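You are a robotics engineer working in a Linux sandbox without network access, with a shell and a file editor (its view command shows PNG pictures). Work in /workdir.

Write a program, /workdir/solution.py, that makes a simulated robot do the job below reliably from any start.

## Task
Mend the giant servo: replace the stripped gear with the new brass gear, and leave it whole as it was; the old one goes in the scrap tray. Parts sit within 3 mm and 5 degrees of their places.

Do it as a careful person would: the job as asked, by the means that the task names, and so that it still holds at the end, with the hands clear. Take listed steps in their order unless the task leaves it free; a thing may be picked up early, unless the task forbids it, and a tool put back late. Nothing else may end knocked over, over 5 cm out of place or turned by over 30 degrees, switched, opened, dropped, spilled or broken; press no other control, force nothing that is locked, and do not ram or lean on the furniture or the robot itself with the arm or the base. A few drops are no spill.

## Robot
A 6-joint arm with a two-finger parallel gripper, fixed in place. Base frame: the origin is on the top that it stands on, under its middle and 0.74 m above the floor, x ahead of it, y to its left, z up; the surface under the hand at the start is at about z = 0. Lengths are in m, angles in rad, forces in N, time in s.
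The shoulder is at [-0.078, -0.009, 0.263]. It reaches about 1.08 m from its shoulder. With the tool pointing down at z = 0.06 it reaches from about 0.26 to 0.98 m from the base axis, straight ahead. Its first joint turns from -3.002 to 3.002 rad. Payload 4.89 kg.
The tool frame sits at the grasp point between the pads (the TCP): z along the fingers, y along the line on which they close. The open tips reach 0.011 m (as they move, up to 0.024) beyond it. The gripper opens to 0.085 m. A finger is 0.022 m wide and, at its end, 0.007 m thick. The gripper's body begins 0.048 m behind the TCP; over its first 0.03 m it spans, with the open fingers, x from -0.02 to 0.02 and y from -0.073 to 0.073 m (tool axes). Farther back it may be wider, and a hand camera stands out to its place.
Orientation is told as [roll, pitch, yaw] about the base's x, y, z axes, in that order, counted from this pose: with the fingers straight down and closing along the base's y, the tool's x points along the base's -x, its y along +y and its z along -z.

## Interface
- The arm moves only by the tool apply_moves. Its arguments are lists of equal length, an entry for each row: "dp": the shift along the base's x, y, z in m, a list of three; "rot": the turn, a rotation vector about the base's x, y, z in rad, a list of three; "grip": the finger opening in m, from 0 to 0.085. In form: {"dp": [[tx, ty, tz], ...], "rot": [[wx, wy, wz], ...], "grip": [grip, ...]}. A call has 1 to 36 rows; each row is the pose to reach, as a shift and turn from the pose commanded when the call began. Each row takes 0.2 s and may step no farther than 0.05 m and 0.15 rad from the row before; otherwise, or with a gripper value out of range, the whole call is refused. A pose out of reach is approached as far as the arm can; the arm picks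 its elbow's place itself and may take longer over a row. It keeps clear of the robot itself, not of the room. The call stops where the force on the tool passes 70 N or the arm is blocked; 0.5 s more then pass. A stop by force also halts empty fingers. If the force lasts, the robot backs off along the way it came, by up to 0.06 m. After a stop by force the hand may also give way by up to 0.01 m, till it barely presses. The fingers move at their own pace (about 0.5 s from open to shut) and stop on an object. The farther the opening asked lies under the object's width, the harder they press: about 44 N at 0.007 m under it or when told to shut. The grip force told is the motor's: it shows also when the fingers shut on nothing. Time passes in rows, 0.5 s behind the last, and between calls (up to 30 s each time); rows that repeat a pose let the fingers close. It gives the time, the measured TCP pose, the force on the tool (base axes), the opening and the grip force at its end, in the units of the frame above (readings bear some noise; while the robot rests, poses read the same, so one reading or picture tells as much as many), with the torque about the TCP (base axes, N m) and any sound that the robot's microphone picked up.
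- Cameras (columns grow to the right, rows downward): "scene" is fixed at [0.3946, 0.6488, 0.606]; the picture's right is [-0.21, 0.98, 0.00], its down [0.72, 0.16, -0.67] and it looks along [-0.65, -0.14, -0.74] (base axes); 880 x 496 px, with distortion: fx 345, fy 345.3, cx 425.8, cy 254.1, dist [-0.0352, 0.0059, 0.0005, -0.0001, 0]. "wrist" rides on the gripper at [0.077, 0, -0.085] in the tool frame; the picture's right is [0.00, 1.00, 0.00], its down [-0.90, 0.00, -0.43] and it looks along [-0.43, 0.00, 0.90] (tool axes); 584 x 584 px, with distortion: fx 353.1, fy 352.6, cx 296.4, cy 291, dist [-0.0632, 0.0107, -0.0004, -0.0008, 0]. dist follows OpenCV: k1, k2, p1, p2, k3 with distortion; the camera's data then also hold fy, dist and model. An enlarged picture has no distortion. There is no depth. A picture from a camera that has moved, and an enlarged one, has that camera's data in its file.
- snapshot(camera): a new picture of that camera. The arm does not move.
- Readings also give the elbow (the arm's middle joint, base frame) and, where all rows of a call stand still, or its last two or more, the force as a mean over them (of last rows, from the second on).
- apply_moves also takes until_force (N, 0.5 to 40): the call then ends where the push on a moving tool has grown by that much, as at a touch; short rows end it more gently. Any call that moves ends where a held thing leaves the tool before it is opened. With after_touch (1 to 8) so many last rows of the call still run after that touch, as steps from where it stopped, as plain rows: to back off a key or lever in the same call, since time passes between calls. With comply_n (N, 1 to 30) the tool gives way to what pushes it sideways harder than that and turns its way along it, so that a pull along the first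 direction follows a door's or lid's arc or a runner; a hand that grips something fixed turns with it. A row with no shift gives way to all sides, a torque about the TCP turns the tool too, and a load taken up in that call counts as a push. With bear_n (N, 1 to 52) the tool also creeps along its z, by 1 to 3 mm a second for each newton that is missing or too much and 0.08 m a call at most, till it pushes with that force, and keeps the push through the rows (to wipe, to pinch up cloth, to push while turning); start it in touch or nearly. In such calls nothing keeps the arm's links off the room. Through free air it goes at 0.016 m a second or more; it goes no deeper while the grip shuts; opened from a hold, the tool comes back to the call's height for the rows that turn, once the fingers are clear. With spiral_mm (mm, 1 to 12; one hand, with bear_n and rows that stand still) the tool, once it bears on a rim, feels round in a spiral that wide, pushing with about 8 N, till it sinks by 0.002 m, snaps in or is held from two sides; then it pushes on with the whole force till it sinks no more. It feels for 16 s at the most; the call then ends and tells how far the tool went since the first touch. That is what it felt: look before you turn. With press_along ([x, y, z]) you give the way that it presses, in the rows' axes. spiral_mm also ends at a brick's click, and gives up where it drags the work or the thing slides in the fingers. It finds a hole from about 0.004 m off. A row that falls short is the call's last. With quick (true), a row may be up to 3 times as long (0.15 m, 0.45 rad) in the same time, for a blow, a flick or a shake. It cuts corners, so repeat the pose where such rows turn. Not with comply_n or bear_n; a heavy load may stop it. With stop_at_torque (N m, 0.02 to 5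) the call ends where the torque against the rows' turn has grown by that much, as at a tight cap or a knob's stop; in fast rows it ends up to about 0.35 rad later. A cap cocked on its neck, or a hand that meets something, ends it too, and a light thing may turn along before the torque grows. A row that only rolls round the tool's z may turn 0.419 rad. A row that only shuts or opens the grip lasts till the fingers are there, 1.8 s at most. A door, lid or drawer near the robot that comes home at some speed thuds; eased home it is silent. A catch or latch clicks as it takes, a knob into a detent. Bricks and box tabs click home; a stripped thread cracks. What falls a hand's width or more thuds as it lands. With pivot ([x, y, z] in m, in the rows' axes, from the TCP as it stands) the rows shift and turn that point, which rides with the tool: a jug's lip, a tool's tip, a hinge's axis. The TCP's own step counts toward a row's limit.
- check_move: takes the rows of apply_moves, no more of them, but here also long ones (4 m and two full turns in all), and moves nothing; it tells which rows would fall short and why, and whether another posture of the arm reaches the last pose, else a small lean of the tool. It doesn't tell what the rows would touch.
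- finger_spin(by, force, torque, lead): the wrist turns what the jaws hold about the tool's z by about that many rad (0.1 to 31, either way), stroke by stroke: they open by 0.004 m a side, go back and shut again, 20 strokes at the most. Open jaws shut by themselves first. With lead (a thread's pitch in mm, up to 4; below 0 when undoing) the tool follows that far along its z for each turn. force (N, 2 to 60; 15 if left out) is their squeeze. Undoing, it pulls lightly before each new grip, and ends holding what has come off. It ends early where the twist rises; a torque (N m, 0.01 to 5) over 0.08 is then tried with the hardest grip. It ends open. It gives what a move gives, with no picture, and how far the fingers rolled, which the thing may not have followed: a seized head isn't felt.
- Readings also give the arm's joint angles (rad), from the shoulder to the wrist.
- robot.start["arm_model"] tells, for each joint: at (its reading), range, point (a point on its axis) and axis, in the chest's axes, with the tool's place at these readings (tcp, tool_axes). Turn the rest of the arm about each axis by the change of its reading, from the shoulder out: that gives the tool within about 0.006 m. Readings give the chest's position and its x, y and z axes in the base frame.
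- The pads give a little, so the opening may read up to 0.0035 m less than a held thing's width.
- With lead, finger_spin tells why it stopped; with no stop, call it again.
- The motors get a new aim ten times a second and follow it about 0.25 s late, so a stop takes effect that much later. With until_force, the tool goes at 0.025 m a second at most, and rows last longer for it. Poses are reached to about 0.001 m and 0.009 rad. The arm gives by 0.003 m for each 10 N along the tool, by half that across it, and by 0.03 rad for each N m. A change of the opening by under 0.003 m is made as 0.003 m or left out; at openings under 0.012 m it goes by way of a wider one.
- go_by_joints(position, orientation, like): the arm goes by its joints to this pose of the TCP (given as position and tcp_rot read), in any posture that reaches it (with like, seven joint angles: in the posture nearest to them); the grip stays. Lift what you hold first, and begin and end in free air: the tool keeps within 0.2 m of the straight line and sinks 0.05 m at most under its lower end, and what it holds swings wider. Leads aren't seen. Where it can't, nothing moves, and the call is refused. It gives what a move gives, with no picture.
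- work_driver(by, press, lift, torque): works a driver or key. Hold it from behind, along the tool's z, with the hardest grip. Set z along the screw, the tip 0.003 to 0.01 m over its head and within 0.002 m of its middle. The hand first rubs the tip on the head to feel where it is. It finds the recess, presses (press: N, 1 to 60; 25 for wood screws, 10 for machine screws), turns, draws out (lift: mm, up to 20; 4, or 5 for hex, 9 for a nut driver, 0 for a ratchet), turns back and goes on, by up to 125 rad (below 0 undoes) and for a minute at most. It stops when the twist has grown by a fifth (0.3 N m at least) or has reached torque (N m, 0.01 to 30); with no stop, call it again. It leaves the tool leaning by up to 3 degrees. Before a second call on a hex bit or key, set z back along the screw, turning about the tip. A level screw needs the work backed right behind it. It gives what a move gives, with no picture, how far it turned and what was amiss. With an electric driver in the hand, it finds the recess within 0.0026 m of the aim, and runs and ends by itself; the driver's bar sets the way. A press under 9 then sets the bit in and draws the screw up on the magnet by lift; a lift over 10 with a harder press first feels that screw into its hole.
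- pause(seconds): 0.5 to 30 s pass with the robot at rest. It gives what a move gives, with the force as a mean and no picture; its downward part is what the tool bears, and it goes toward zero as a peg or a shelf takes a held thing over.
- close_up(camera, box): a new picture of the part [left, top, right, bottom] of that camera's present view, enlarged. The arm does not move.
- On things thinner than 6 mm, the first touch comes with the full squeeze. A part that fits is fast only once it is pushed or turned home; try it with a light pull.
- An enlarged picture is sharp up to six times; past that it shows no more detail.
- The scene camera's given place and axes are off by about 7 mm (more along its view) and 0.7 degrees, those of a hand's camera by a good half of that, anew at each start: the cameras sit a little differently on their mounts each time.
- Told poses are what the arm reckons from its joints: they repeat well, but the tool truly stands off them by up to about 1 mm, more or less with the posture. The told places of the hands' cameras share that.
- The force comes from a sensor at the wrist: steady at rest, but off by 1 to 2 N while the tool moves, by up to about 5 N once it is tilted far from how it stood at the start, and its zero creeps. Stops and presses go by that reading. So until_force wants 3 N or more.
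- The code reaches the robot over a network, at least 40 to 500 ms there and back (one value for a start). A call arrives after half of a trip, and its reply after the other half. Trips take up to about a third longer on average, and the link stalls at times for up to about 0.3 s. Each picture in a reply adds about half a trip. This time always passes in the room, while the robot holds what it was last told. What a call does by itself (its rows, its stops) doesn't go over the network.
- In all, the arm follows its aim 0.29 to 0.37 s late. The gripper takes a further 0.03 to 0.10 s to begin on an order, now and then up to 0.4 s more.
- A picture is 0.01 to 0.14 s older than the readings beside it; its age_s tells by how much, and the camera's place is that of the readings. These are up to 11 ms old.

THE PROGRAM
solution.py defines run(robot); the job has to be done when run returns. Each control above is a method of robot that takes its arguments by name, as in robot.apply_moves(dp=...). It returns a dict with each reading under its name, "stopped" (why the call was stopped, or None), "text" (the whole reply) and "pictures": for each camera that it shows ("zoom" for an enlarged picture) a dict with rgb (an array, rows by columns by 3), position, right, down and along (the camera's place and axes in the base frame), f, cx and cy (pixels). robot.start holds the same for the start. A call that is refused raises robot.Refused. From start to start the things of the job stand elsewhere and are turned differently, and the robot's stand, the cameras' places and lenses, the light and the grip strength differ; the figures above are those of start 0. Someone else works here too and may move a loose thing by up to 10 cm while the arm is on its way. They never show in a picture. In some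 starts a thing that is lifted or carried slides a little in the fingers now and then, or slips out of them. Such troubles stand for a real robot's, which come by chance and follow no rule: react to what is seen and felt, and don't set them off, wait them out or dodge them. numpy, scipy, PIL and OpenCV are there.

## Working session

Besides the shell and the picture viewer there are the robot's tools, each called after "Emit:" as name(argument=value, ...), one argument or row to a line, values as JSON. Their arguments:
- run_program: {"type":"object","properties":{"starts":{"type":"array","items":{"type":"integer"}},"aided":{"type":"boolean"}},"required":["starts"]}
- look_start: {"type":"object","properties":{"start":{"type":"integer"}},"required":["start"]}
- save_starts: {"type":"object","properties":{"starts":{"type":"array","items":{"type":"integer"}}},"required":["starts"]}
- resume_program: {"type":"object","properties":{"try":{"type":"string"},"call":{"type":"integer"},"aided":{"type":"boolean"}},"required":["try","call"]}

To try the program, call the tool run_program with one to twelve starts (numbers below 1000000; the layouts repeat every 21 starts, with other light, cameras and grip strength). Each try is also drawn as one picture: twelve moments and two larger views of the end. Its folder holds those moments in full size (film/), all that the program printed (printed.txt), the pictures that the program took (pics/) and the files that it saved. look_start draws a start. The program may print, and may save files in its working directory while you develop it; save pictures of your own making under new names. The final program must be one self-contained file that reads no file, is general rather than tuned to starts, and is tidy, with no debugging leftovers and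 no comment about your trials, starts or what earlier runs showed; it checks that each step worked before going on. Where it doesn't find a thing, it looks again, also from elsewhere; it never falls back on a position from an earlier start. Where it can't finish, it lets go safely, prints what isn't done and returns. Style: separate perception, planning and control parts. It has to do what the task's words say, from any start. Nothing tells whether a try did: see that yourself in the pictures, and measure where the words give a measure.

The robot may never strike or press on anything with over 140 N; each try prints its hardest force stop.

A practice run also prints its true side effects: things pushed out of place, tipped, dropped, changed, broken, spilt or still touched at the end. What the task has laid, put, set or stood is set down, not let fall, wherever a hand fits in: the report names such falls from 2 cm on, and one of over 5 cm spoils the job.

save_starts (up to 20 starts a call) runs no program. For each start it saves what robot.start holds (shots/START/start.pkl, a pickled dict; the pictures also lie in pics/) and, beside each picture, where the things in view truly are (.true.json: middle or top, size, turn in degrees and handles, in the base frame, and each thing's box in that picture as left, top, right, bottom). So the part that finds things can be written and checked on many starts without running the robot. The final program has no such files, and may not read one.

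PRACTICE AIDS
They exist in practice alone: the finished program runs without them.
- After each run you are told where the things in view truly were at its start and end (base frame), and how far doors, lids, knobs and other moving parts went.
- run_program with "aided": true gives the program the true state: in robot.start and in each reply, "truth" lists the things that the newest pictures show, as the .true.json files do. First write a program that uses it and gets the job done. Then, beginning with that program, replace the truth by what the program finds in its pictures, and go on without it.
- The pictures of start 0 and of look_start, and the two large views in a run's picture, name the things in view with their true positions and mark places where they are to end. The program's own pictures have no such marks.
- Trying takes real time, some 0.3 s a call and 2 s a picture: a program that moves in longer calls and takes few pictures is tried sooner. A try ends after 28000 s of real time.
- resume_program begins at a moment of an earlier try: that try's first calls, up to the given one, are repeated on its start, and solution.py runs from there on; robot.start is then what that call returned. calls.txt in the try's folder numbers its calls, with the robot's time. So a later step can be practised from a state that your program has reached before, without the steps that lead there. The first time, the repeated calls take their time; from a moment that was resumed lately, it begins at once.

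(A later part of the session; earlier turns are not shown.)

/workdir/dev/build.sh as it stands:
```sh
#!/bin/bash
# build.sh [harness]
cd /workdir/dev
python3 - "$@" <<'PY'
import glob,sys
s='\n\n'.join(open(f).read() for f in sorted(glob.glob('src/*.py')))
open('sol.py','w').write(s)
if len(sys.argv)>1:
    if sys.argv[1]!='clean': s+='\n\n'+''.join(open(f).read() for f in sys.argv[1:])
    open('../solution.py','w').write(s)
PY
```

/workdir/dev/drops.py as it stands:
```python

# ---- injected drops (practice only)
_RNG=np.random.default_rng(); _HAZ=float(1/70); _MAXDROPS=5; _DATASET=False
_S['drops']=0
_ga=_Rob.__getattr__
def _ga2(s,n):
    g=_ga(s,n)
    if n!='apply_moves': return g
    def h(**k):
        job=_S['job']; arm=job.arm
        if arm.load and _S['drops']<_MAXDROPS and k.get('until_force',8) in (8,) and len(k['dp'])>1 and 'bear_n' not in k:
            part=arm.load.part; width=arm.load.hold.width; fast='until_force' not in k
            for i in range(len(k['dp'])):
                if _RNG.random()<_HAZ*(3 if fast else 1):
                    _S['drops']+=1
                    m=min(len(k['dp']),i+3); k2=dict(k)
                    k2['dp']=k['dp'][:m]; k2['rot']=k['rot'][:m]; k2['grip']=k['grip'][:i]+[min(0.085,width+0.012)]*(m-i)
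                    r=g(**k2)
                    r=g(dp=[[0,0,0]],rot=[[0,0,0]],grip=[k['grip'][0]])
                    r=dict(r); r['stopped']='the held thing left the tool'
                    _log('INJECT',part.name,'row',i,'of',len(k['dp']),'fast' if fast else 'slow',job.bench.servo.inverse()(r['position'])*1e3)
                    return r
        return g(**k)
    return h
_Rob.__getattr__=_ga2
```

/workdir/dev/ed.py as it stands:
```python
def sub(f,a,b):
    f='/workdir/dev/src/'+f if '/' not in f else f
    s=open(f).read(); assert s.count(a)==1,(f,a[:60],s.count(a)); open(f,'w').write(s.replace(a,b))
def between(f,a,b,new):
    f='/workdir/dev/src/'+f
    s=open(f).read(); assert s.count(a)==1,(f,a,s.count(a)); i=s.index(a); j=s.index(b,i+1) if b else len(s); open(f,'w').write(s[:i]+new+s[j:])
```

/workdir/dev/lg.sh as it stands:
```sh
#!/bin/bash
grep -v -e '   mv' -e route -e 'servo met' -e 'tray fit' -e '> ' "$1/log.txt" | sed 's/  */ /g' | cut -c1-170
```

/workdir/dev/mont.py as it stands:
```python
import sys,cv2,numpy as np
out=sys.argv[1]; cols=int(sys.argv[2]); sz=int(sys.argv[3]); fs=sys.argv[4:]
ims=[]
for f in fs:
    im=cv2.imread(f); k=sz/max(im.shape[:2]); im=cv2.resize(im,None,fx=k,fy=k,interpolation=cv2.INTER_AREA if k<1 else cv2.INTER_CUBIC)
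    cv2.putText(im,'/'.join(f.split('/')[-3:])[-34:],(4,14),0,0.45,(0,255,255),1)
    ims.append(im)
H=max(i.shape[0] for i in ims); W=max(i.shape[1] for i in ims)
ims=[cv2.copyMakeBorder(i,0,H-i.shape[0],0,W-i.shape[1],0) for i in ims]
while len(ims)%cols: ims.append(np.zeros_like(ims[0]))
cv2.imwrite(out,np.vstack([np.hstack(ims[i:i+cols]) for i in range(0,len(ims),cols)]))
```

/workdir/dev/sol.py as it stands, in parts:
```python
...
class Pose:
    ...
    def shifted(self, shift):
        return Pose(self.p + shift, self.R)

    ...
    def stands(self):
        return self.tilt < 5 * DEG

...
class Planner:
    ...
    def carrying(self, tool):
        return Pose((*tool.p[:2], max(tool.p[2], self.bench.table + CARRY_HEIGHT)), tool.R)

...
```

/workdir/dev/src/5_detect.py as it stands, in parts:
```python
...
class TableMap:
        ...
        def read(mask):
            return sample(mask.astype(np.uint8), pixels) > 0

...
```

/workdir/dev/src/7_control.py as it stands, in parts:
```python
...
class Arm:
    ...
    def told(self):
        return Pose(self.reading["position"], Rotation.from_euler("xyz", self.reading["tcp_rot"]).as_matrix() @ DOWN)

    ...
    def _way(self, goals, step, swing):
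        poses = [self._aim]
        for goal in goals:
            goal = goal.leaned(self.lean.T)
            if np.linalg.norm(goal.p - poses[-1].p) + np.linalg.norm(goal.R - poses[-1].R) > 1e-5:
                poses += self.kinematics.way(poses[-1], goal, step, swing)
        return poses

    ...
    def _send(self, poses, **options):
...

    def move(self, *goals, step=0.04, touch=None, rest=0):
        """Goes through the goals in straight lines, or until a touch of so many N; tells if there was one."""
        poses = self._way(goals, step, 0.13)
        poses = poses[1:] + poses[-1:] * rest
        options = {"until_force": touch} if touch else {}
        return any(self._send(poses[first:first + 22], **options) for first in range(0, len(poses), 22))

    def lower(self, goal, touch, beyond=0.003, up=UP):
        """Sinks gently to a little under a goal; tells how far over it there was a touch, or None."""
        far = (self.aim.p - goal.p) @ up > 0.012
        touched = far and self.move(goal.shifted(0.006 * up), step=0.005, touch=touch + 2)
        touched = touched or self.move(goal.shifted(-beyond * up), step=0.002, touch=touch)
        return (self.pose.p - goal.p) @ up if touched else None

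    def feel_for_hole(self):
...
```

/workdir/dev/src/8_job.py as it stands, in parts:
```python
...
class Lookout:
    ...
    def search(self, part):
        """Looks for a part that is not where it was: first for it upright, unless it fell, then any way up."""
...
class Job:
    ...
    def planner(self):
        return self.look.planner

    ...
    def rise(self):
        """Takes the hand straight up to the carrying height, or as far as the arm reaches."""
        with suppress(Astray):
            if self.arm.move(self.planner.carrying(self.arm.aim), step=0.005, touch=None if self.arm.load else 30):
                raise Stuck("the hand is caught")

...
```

```bash
cd /workdir/dev; python3 - <<'E'
from ed import *
between('7_control.py','    def move(self, *goals','    def lower(self','''    def move(self, *goals, step=0.04, touch=None, rest=0):
        """Goes through the goals in straight lines, or until a touch of so many N; tells if there was one.

        It rests at the end for so many rows. From two on, the aim is trued by where the arm then stands.
        """
        poses = self._way(goals, step, 0.13)
        poses = poses[1:] + poses[-1:] * rest
        options = {"until_force": touch} if touch else {}
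        touched = any(self._send(poses[first:first + 22], **options) for first in range(0, len(poses), 22))
        if rest > 1 and not touched:
            self._aim = self._aim.shifted((self.told.p - self._aim.p) / 2)
        return touched

''')
sub('8_job.py','''            if self.arm.move(self.planner.carrying(self.arm.aim), step=0.005, touch=None if self.arm.load else 30):
''','''            guard = None if self.arm.load else 30
            if self.arm.move(self.planner.carrying(self.arm.aim), step=0.005, touch=guard, rest=2):
''')
E
cd /workdir; python3 - <<'E'
import glob,re
for f in sorted(glob.glob('/workdir/runs/0*/log.txt')):
    L=open(f).read().split('\n'); tgrip=None; lastgap=1
    for i,l in enumerate(L):
        m=re.search(r'^\s*([\d.]+)\s+mv 1 .* gap ([\d.]+)',l)
        if m: tgrip=float(m.group(1)); ig=i
        if 'TROUBLE' in l and 'slipped' in l and not any('INJECT' in x and 'bias' not in x for x in L[max(0,i-3):i]):
            mv=[x for x in L[ig:i] if ' mv ' in x]
            last=re.sub(r'\s+',' ',mv[-1]); 
            print(f.split('/')[-2],re.search(r'the (.*) slipped',l).group(1),'after %.1f s'%(float(l.split()[0])-tgrip),len(mv)-1,'calls |',last[:60],re.search(r'row \d+',last).group(0) if 'row' in last else '')
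E
```

```text
011_start26 output gear after 8.3 s 5 calls |  105.5 mv 15 [ 0. 0. -67.96] {'until_force': 8} p [0.5009, - row 7
012_start10 gear cover after 15.3 s 7 calls |  83.1 mv 6 [ 0. 0. -28.98] {'until_force': 5} p [0.5835, -0. row 5
012_start16 gear cover after 11.1 s 5 calls |  78.5 mv 16 [ 0. 0. -71.37] {'until_force': 8} p [0.0972, -0 row 16
012_start17 output gear after 4.0 s 2 calls |  263.9 mv 9 [ 2.88 144.93 95.89] {} p [0.0681, 0.6714, 0.074 row 5
017_start5 horn disc after 1.9 s 1 calls |  47.1 mv 7 [-62.85 -99.85 87.68] {} p [0.4795, -0.2566, 0.19 row 6
017_start5 horn disc after 0.0 s 0 calls |  48.7 mv 1 [0. 0. 0.] {} p [0.4794, -0.2568, 0.1994] F [0.1, 
019_start17 brass gear after 4.2 s 2 calls |  219.4 mv 9 [-35.66 121.29 97.6 ] {} p [0.0761, 0.6929, 0.07 row 6
021_start116 gear cover after 6.4 s 3 calls |  85.6 mv 6 [100.07 -65.69 19.24] {} p [0.3572, 0.4546, 0.135 row 6
023_start10 output gear after 3.7 s 2 calls |  401.1 mv 13 [ 32.03 -314.42 96.6 ] {} p [0.5221, -0.408, 0. row 4
024_start16 horn disc after 4.9 s 3 calls |  49.0 mv 16 [ 0. 0. -73.97] {'until_force': 8} p [0.3067, -0 row 5
025_start17 horn disc after 9.7 s 3 calls |  67.4 mv 16 [ 0. 0. -74.48] {'until_force': 8} p [0.1444, 0. row 15
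026_start7 gear cover after 10.3 s 5 calls |  82.9 mv 16 [ 0. 0. -70.83] {'until_force': 8} p [0.4933, -0 row 9
```

```bash
cd /workdir/dev; ./build.sh harness.py drops.py; python3 -c "import sol"; rm -rf src_v3; cp -r src src_v3; df -h /workdir | tail -1
```

```text
/dev/vda        252G   11G   71G  13% /
```

Emit:
run_program(
  starts=[10,16,0,5,11,13,17,19],
  aided=true,
)

```text
start 10: the program ran to its end; ended at 1251 s after 644 calls; force stops 0; side effects: none; picture: runs/028_start10/film.png
truly, at the start (base frame, m): new brass gear middle [0.749, -0.604, -0.054], turned -45.0 degrees; gear cover middle [0.693, -0.57, 0.003], turned -90.0 degrees; horn disc middle [0.693, -0.593, 0.021], turned -90.0 degrees; scrap tray top [0.771, -0.74, -0.056], turned -36.0 degrees
truly, at the end (base frame, m): new brass gear middle [0.743, -0.606, -0.052], turned -136.0 degrees; output gear middle [0.871, -0.586, -0.047], turned -134.0 degrees; gear cover middle [0.593, -0.44, -0.049], turned -90.0 degrees; horn disc middle [0.593, -0.55, -0.054], turned -92.0 degrees; stripped gear middle [0.75, -0.725, -0.05], turned -56.0 degrees; scrap tray top [0.772, -0.74, -0.056], turned -36.0 degrees; scrap tray middle [0.772, -0.74, -0.049], turned -36.0 degrees; servo leaflet middle [0.999, -0.577, 0.073], turned -94.0 degrees; rover aerial middle [0.745, -0.877, -0.016], turned -90.0 degrees; aerial block middle [0.745, -0.877, -0.053], turned -90.0 degrees; rover receiver middle [0.673, -0.883, -0.052], turned -100.0 degrees; rover wheel middle [0.69, -0.955, -0.028], turned 113.0 degrees
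Trying again, since the horn disc slipped out of the fingers.
Trying again, since the horn disc slipped out of the fingers.
Trying again, since the output gear slipped out of the fingers.
Trying again, since the brass gear slipped out of the fingers.
Trying again, since the brass gear slipped out of the fingers.
Trying again, since there is no way to grip the brass gear.
Trying again, since there is no way to grip the brass gear.
Trying again, since there is no way to grip the brass gear.
Trying again, since there is no way to grip the brass gear.
Stopped, since there is no way to grip the brass gear. Not done: fit the brass gear; put back the output gear; put back the gear cover; put back the horn disc; see that the stripped gear is still in the tray.
t 1250.5 pics 177 cpu 402

start 16: the program ran to its end; ended at 319 s after 234 calls; force stops 0; side effects: none; picture: runs/028_start16/film.png
truly, at the start (base frame, m): new brass gear middle [0.251, -0.659, 0.006], turned 88.0 degrees; gear cover middle [0.257, -0.479, 0.063], turned -45.0 degrees; horn disc middle [0.273, -0.495, 0.081], turned -45.0 degrees; scrap tray top [0.391, -0.573, 0.004], turned -142.0 degrees
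truly, at the end (base frame, m): gear cover middle [0.257, -0.479, 0.063], turned -45.0 degrees; horn disc middle [0.273, -0.495, 0.081], turned -44.0 degrees; stripped gear middle [0.39, -0.573, 0.01], turned -45.0 degrees; scrap tray top [0.391, -0.573, 0.004], turned -142.0 degrees; scrap tray middle [0.391, -0.573, 0.011], turned -142.0 degrees; servo leaflet middle [0.423, -0.225, 0.133], turned -35.0 degrees; rover aerial middle [0.51, -0.659, 0.044], turned -45.0 degrees; aerial block middle [0.51, -0.659, 0.007], turned -45.0 degrees; rover receiver middle [0.464, -0.714, 0.008], turned -55.0 degrees; rover wheel middle [0.527, -0.753, 0.032], turned 158.0 degrees
Trying again, since the horn disc slipped out of the fingers.
The servo is mended and the stripped gear is in the scrap tray.
t 318.8 pics 53 cpu 44

start 0: the program ran to its end; ended at 765 s after 445 calls; force stops 0; side effects: none; picture: runs/028_start0/film.png
truly, at the start (base frame, m): new brass gear middle [0.311, 0.573, 0.006], turned -136.0 degrees; gear cover middle [0.257, 0.52, 0.063], turned 90.0 degrees; horn disc middle [0.257, 0.543, 0.081], turned 90.0 degrees; scrap tray top [0.269, 0.705, 0.004], turned 106.0 degrees; servo leaflet middle [-0.062, 0.534, 0.133], turned 102.0 degrees
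truly, at the end (base frame, m): gear cover middle [0.257, 0.52, 0.063], turned 90.0 degrees; horn disc middle [0.258, 0.543, 0.081], turned 89.0 degrees; stripped gear middle [0.27, 0.703, 0.01], turned 90.0 degrees; scrap tray top [0.269, 0.705, 0.004], turned 106.0 degrees; scrap tray middle [0.269, 0.705, 0.011], turned 106.0 degrees; servo leaflet middle [-0.062, 0.534, 0.133], turned 102.0 degrees; rover aerial middle [0.205, 0.827, 0.044], turned 90.0 degrees; aerial block middle [0.205, 0.827, 0.007], turned 90.0 degrees; rover receiver middle [0.277, 0.833, 0.008], turned 80.0 degrees; rover wheel middle [0.26, 0.905, 0.032], turned -67.0 degrees
Trying again, since the horn disc slipped out of the fingers.
Trying again, since the output gear slipped out of the fingers.
Trying again, since the output gear slipped out of the fingers.
Trying again, since the output gear slipped out of the fingers.
Trying again, since the output gear slipped out of the fingers.
The servo is mended and the stripped gear is in the scrap tray.
t 765.2 pics 104 cpu 160

start 5: the program ran to its end; ended at 2000 s after 1137 calls; force stops 0; side effects: none; picture: runs/028_start5/film.png
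truly, at the start (base frame, m): new brass gear middle [0.593, -0.29, 0.006], turned -19.0 degrees; gear cover middle [0.52, -0.157, 0.063], turned 0.0 degrees; horn disc middle [0.543, -0.157, 0.081], turned 0.0 degrees; scrap tray top [0.634, -0.17, 0.004], turned -98.0 degrees; servo leaflet middle [0.587, 0.074, 0.133], turned 0.0 degrees; rover aerial middle [0.827, -0.105, 0.044], turned 0.0 degrees; scrap tray middle [0.634, -0.17, 0.011], turned -98.0 degrees; aerial block middle [0.827, -0.105, 0.007], turned 0.0 degrees
truly, at the end (base frame, m): gear cover middle [0.52, -0.157, 0.063], turned 0.0 degrees; horn disc middle [0.543, -0.157, 0.081], turned 0.0 degrees; stripped gear middle [0.633, -0.169, 0.01], turned 0.0 degrees; scrap tray top [0.634, -0.17, 0.004], turned -98.0 degrees; scrap tray middle [0.634, -0.17, 0.011], turned -98.0 degrees; servo leaflet middle [0.587, 0.074, 0.133], turned 0.0 degrees; rover aerial middle [0.827, -0.105, 0.044], turned 0.0 degrees; aerial block middle [0.827, -0.105, 0.007], turned 0.0 degrees; rover receiver middle [0.833, -0.177, 0.008], turned -10.0 degrees; rover wheel middle [0.905, -0.16, 0.032], turned -157.0 degrees
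Trying again, since the horn disc slipped out of the fingers.
Trying again, since the output gear slipped out of the fingers.
Trying again, since the brass gear slipped out of the fingers.
Trying again, since the brass gear slipped out of the fingers.
Trying again, since the output gear slipped out of the fingers.
Trying again, since the output gear slipped out of the fingers.
Trying again, since the output gear cannot be stood upright.
Trying again, since the output gear cannot be stood upright.
Trying again, since the output gear slipped out of the fingers.
Trying again, since the horn disc slipped out of the fingers.
The servo is mended and the stripped gear is in the scrap tray.
t 2000.4 pics 253 cpu 407

start 11: the program ran to its end; ended at 751 s after 451 calls; force stops 0; side effects: none; picture: runs/028_start11/film.png
truly, at the start (base frame, m): new brass gear middle [0.289, 0.606, 0.006], turned 160.0 degrees; gear cover middle [0.257, 0.52, 0.063], turned 90.0 degrees; horn disc middle [0.257, 0.543, 0.081], turned 90.0 degrees; scrap tray top [0.259, 0.701, 0.004], turned 107.0 degrees; scrap tray middle [0.259, 0.701, 0.011], turned 107.0 degrees; servo leaflet middle [-0.014, 0.539, 0.133], turned 111.0 degrees; rover receiver middle [0.277, 0.833, 0.008], turned 80.0 degrees
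truly, at the end (base frame, m): gear cover middle [0.257, 0.52, 0.063], turned 90.0 degrees; horn disc middle [0.257, 0.543, 0.081], turned 90.0 degrees; stripped gear middle [0.26, 0.7, 0.01], turned 90.0 degrees; scrap tray top [0.259, 0.701, 0.004], turned 107.0 degrees; scrap tray middle [0.259, 0.701, 0.011], turned 107.0 degrees; servo leaflet middle [-0.014, 0.539, 0.133], turned 111.0 degrees; rover aerial middle [0.205, 0.827, 0.044], turned 90.0 degrees; aerial block middle [0.205, 0.827, 0.007], turned 90.0 degrees; rover receiver middle [0.277, 0.833, 0.008], turned 80.0 degrees; rover wheel middle [0.26, 0.905, 0.032], turned -67.0 degrees
Trying again, since the gear cover slipped out of the fingers.
Trying again, since the brass gear slipped out of the fingers.
Trying again, since the output gear slipped out of the fingers.
Trying again, since the output gear slipped out of the fingers.
Trying again, since the output gear slipped out of the fingers.
The servo is mended and the stripped gear is in the scrap tray.
t 750.5 pics 107 cpu 172

start 13: the program ran to its end; ended at 624 s after 358 calls; force stops 0; side effects: none; picture: runs/028_start13/film.png
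truly, at the start (base frame, m): new brass gear middle [0.156, 0.663, 0.006], turned -54.0 degrees; gear cover middle [0.257, 0.52, 0.063], turned 90.0 degrees; horn disc middle [0.257, 0.543, 0.081], turned 90.0 degrees; scrap tray top [0.33, 0.699, 0.004], turned 156.0 degrees; scrap tray middle [0.33, 0.699, 0.011], turned 156.0 degrees
truly, at the end (base frame, m): new brass gear middle [0.257, 0.525, 0.063], turned -66.0 degrees; output gear middle [0.257, 0.543, 0.067], turned -143.0 degrees; gear cover middle [0.327, 0.502, 0.011], turned 90.0 degrees; horn disc middle [0.147, 0.49, 0.006], turned 90.0 degrees; stripped gear middle [0.331, 0.699, 0.01], turned 91.0 degrees; scrap tray top [0.33, 0.699, 0.004], turned 156.0 degrees; scrap tray middle [0.33, 0.699, 0.011], turned 156.0 degrees; servo leaflet middle [-0.009, 0.438, 0.133], turned 99.0 degrees; rover aerial middle [0.205, 0.827, 0.044], turned 90.0 degrees; aerial block middle [0.205, 0.827, 0.007], turned 90.0 degrees; rover receiver middle [0.277, 0.833, 0.008], turned 80.0 degrees; rover wheel middle [0.26, 0.905, 0.032], turned -67.0 degrees
Trying again, since the gear cover slipped out of the fingers.
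Trying again, since the output gear slipped out of the fingers.
Trying again, since the output gear slipped out of the fingers.
Trying again, since the output gear slipped out of the fingers.
Trying again, since the output gear slipped out of the fingers.
Trying again, since there is no way to grip the gear cover.
Trying again, since there is no way to grip the gear cover.
Trying again, since there is no way to grip the gear cover.
Trying again, since there is no way to grip the gear cover.
Trying again, since there is no way to grip the gear cover.
Trying again, since there is no way to grip the gear cover.
Stopped, since there is no way to grip the gear cover. Not done: put back the gear cover; put back the horn disc; see that the stripped gear is still in the tray.
t 624.2 pics 88 cpu 117

start 17: the program ran to its end; ended at 728 s after 387 calls; force stops 0; side effects: servo gear worn was dropped, not set down; picture: runs/028_start17/film.png
truly, at the start (base frame, m): new brass gear middle [0.094, 0.634, -0.054], turned 162.0 degrees; gear cover middle [0.054, 0.752, 0.003], turned 45.0 degrees; horn disc middle [0.071, 0.768, 0.021], turned 45.0 degrees; scrap tray top [0.137, 0.916, -0.056], turned -10.0 degrees
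truly, at the end (base frame, m): gear cover middle [0.054, 0.752, 0.003], turned 45.0 degrees; horn disc middle [0.071, 0.768, 0.021], turned 46.0 degrees; stripped gear middle [0.137, 0.916, -0.05], turned 24.0 degrees; scrap tray top [0.137, 0.916, -0.056], turned -10.0 degrees; scrap tray middle [0.137, 0.916, -0.049], turned -10.0 degrees; servo leaflet middle [-0.16, 0.911, 0.073], turned 47.0 degrees; rover aerial middle [0.235, 1.006, -0.016], turned 45.0 degrees; aerial block middle [0.235, 1.006, -0.053], turned 45.0 degrees; rover receiver middle [0.29, 0.959, -0.052], turned 35.0 degrees; rover wheel middle [0.329, 1.022, -0.028], turned -112.0 degrees
Trying again, since the gear cover slipped out of the fingers.
Trying again, since the output gear slipped out of the fingers.
Trying again, since the stripped gear slipped out of the fingers.
Trying again, since the output gear slipped out of the fingers.
Trying again, since the output gear slipped out of the fingers.
Trying again, since the output gear slipped out of the fingers.
The servo is mended and the stripped gear is in the scrap tray.
t 727.9 pics 91 cpu 129

start 19: the program ran to its end; ended at 685 s after 383 calls; force stops 0; side effects: none; picture: runs/028_start19/film.png
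truly, at the start (base frame, m): new brass gear middle [0.33, -0.488, 0.006], turned 11.0 degrees; gear cover middle [0.327, -0.408, 0.063], turned -45.0 degrees; horn disc middle [0.344, -0.424, 0.081], turned -45.0 degrees; scrap tray top [0.476, -0.482, 0.004], turned 42.0 degrees
truly, at the end (base frame, m): gear cover middle [0.327, -0.408, 0.063], turned -45.0 degrees; horn disc middle [0.344, -0.424, 0.081], turned -44.0 degrees; stripped gear middle [0.476, -0.481, 0.01], turned -45.0 degrees; scrap tray top [0.476, -0.482, 0.004], turned 42.0 degrees; scrap tray middle [0.476, -0.482, 0.011], turned 42.0 degrees; servo leaflet middle [0.557, -0.257, 0.133], turned -52.0 degrees; rover aerial middle [0.581, -0.588, 0.044], turned -45.0 degrees; aerial block middle [0.581, -0.588, 0.007], turned -45.0 degrees; rover receiver middle [0.534, -0.644, 0.008], turned -55.0 degrees; rover wheel middle [0.597, -0.682, 0.032], turned 158.0 degrees
Trying again, since the horn disc slipped out of the fingers.
Trying again, since the gear cover slipped out of the fingers.
Trying again, since the brass gear slipped out of the fingers.
Trying again, since the output gear slipped out of the fingers.
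Trying again, since the output gear slipped out of the fingers.
The servo is mended and the stripped gear is in the scrap tray.
t 684.7 pics 87 cpu 123
```

```bash
cd /workdir; dev/lg.sh runs/028_start13 | grep -e cover | cut -c1-150 | head -8; dev/lg.sh runs/028_start10 | grep -v 'met 0\.[012]' | grep -v CHECK | tail -14 | head -8| cut -c1-150; dev/lg.sh runs/028_start5 | grep -v 'met 0\.[012]' | grep -e choose_ -e TROUBLE -e fallen| awk '$1>600' | cut -c1-140 | head -40; python3 dev/mont.py /tmp/a.png 4 400 $(ls runs/028_start10/*fal?.jpg | tail -3) $(ls runs/028_start10/*wide.jpg | tail -1) $(ls runs/028_start13/*rest.jpg | tail -1) $(ls runs/028_start13/*wide.jpg | tail -1)  $(ls runs/028_start13/*map.jpg | tail -1); cat /tmp/t.py
```

```text
 72.2 rest 12 gear cover met 0.84 r 0.008 shift [-0.01 0.26 -0.21] err [0.27 0.01 0.09] yaw -0.1 tilt 0.0/0 0.6s
 88.2 INJECT gear cover row 3 of 7 fast [ -25.54 -129.84 135.43]
 88.2 TROUBLE the gear cover slipped out of the fingers [([0.327, 0.502, 0.011], 0)] [386.9 494.6 136.1]
 109.3 fallen 16 gear cover met 0.88 at [-18.84 -70.56 0. ] r 0.03 err [0.84 0.32 0.26] yaw -0.1 tilt 0.1/0 12.7s
 586.6 rest 76 gear cover met 0.86 r 0.02 shift [ 0.14 -0.02 0.02] err [0.84 0.19 0.28] yaw -0.2 tilt 0.0/0 0.4s
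 586.6 TROUBLE there is no way to grip the gear cover [([0.327, 0.502, 0.011], 0)] [327.4 503. 135.9]
 591.7 rest 78 gear cover met 0.86 r 0.02 shift [-0.11 -0.02 -0.01] err [0.82 0.3 0.27] yaw -0.2 tilt 0.1/0 0.3s
 591.7 TROUBLE there is no way to grip the gear cover [([0.327, 0.502, 0.011], 0)] [327.3 503. 135.9]
1194.6 SHORT time_s: 1194.6 ; position: [0.7443, -0.5843, 0.0755] ; tcp_rot: [0.002, -0.047, -0.119] ; force: [0.1, -0.3, 0.6] ; mean force: [0.11, -0
1194.6 INJECT brass gear row 1 of 18 fast [ 13.96 51.02 135.03]
1194.6 TROUBLE the brass gear slipped out of the fingers [([0.743, -0.606, -0.052], 126)] [ 744.3 -584.3 75.5]
1214.2 fallen 167 brass gear met 0.60 at [38.34 57.63 -0. ] r 0.03 err [0.29 0.37 0.04] yaw 0.3 tilt 126.0/126 7.4s
1225.5 rest 169 brass gear met 0.64 r 0.02 shift [ 0.02 -0.4 -0.8 ] err [ 0.71 0.37 -0.77] yaw 0.6 tilt 126.1/126 0.3s
1225.5 TROUBLE there is no way to grip the brass gear [([0.743, -0.606, -0.052], 126)] [ 746.5 -610.8 75.5]
1230.2 rest 171 brass gear met 0.64 r 0.02 shift [ 0.01 -0.06 -0.19] err [ 0.77 0.38 -0.96] yaw 0.6 tilt 126.2/126 0.3s
1230.2 TROUBLE there is no way to grip the brass gear [([0.743, -0.606, -0.052], 126)] [ 746.5 -610.8 75.4]
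 609.2 = choose_grip (-1, 4, 0.0254) 0.4s
 626.1 = choose_spot (array([-139.86, 60.33, -0. ]), 0, 'pitch', 0, 'tilt', 126) 0.0s
 659.2 fallen 86 output gear met 0.47 at [-138.27 62.88 -0. ] r 0.03 err [ 0.01 0.38 -0.32] yaw -0.4 tilt 125.4/125 9.8s
 673.2 = choose_grip (0, 4, 0.0254) 0.4s
 690.0 = choose_spot (array([-160.05, -19.63, -0. ]), 0, 'pitch', 0, 'tilt', 126) 0.1s
 723.5 fallen 94 output gear met 0.44 at [-158.93 -19.11 -0. ] r 0.03 err [-0.31 -0.24 0.01] yaw 1.2 tilt 124.6/125 9.8s
 737.6 = choose_grip (0, 4, 0.0254) 0.4s
 754.3 = choose_spot (array([-129.84, 70.3 , -0. ]), 0, 'pitch', 0, 'tilt', 126) 0.0s
 762.3 TROUBLE the output gear slipped out of the fingers [([0.336, -0.094, 0.014], 57)] [391.7 -86.7 84.1]
 784.3 fallen 102 output gear met 0.49 at [-194.36 50.27 -0. ] r 0.03 err [ 0.4 0.65 -0.34] yaw 0.4 tilt 126.4/126 9.6s
 798.1 = choose_grip (12, 11, 0.0254) 0.4s
 815.6 = choose_spot (array([-140.05, -19.67, -0. ]), 0, 'pitch', 9, 'tilt', 126) 0.0s
 849.4 fallen 110 output gear met 0.45 at [-139.12 -18.76 -0. ] r 0.03 err [ 0.42 0.7 -0.42] yaw -4.3 tilt 126.5/125 9.6s
 863.2 = choose_grip (2, -3, 0.0254) 0.4s
 879.9 = choose_spot (array([-119.86, 60.28, -0. ]), 0, 'pitch', -1, 'tilt', 126) 0.1s
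 912.9 fallen 118 output gear met 0.41 at [-119.76 61.76 -0. ] r 0.03 err [ 0.46 -0.15 -0.48] yaw 3.5 tilt 125.4/125 9.3s
 926.2 = choose_grip (0, 4, 0.0254) 0.4s
 942.8 = choose_spot (array([-180.02, -9.58, -0. ]), 0, 'pitch', 0, 'tilt', 126) 0.1s
 975.7 fallen 126 output gear met 0.45 at [-178.86 -9. -0. ] r 0.03 err [ 0.19 0.43 -0.27] yaw -4.0 tilt 126.6/125 9.5s
 989.2 = choose_grip (1, 4, 0.0254) 0.4s
1005.8 = choose_spot (array([-129.84, 70.3 , -0. ]), 0, 'pitch', 3, 'tilt', 126) 0.0s
1038.9 fallen 134 output gear met 0.48 at [-128.78 70.7 -0. ] r 0.03 err [-0.18 0.41 -0.33] yaw -3.4 tilt 124.9/125 10.0s
1053.1 = choose_grip (0, 4, 0.0254) 0.4s
1069.9 = choose_spot (array([-160.05, -19.63, -0. ]), 0, 'pitch', 0, 'tilt', 126) 0.1s
1103.3 fallen 142 output gear met 0.46 at [-159.53 -18.98 -0. ] r 0.03 err [ 0.02 0.11 -0.22] yaw -3.5 tilt 126.1/125 10.4s
1117.7 = choose_grip (1, -3, 0.0254) 0.4s
1134.5 = choose_spot (array([-119.88, 50.28, -0. ]), 0, 'pitch', -1, 'tilt', 126) 0.1s
1167.5 fallen 150 output gear met 0.47 at [-118.98 50.41 -0. ] r 0.03 err [ 0.35 -0.02 -0.43] yaw -2.9 tilt 125.6/125 10.9s
1167.5 TROUBLE the output gear cannot be stood upright [([0.399, -0.107, 0.011], 125)] [ 400.8 -106.4 159.4]
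1183.8 = choose_grip (-1, 4, 0.0254) 0.5s
1200.7 = choose_spot (array([-130.07, -29.7 , -0. ]), 0, 'pitch', -4, 'tilt', 126) 0.2s
1234.5 fallen 158 output gear met 0.47 at [-127.73 -28.41 -0. ] r 0.03 err [ 0.11 -0.2 0.05] yaw -3.5 tilt 125.8/125 10.7s
1249.3 = choose_grip (0, 4, 0.0254) 0.5s
1266.0 = choose_spot (array([-129.86, 60.3 , -0. ]), 0, 'pitch', 0, 'tilt', 126) 0.1s
1299.1 fallen 166 output gear met 0.43 at [-128.8 60.58 -0. ] r 0.03 err [0.95 0.29 1.03] yaw -3.6 tilt 124.1/125 11.2s
1314.5 = choose_grip (0, 4, 0.0254) 0.5s
1331.4 = choose_spot (array([-130.05, -19.7 , -0. ]), 0, 'pitch', 0, 'tilt', 126) 0.1s
1364.6 fallen 174 output gear met 0.45 at [-129.47 -19.29 -0. ] r 0.03 err [ 0.47 0.49 -0.25] yaw -1.0 tilt 121.7/125 9.8s
1378.5 = choose_grip (1, 4, 0.0254) 0.4s
1395.2 = choose_spot (array([-129.86, 60.3 , -0. ]), 0, 'pitch', 0, 'tilt', 126) 0.1s
import sys,pickle,time; sys.path.insert(0,'/workdir/dev')
from sol import *
np.set_printoptions(precision=1,suppress=True)
s=pickle.load(open('/workdir/shots/0/start.pkl','rb'))
b=Bench(Pose((0.257,0.52,0),turn_z(np.pi/2))); b.map.depth=-np.ones(b.map.bare.shape)*0.1
pl=Planner(Kinematics(s),lambda *a:True,b,np.pi/2)
for part,tilts in ((OUTPUT_GEAR,(50,126,180)),(NEW_GEAR,(20,90,127,180)),(HORN,(18,92,180)),(COVER,(20,90,180))):
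  for t in tilts:
    R=turn_z(0.5)@turn((0,t*DEG,0)); z=-(part.shape.surface@R.T)[:,2].min(); place=Pose((0.35,0.35,z),R); b.places[part]=place
    t0=time.time(); o=sorted(pl.rescue_grips(part,place),key=lambda x:x[0]); out=[]
    for h in part.rescues:
        for c,tool,hold in [x for x in o if x[2] is h][:1]:
            r=pl.releases(Load(part,hold,tool.inverse()@place))[0]
            out.append('w%.0f c%.3f pitch %.0f -> tilt %.0f at %.0f'%(hold.width*1e3,c,np.arcsin(tool.R[2,0])/DEG,r[0]/DEG,r[1]/DEG))
    print(part.name,t,out,'%.1fs'%(time.time()-t0))
```

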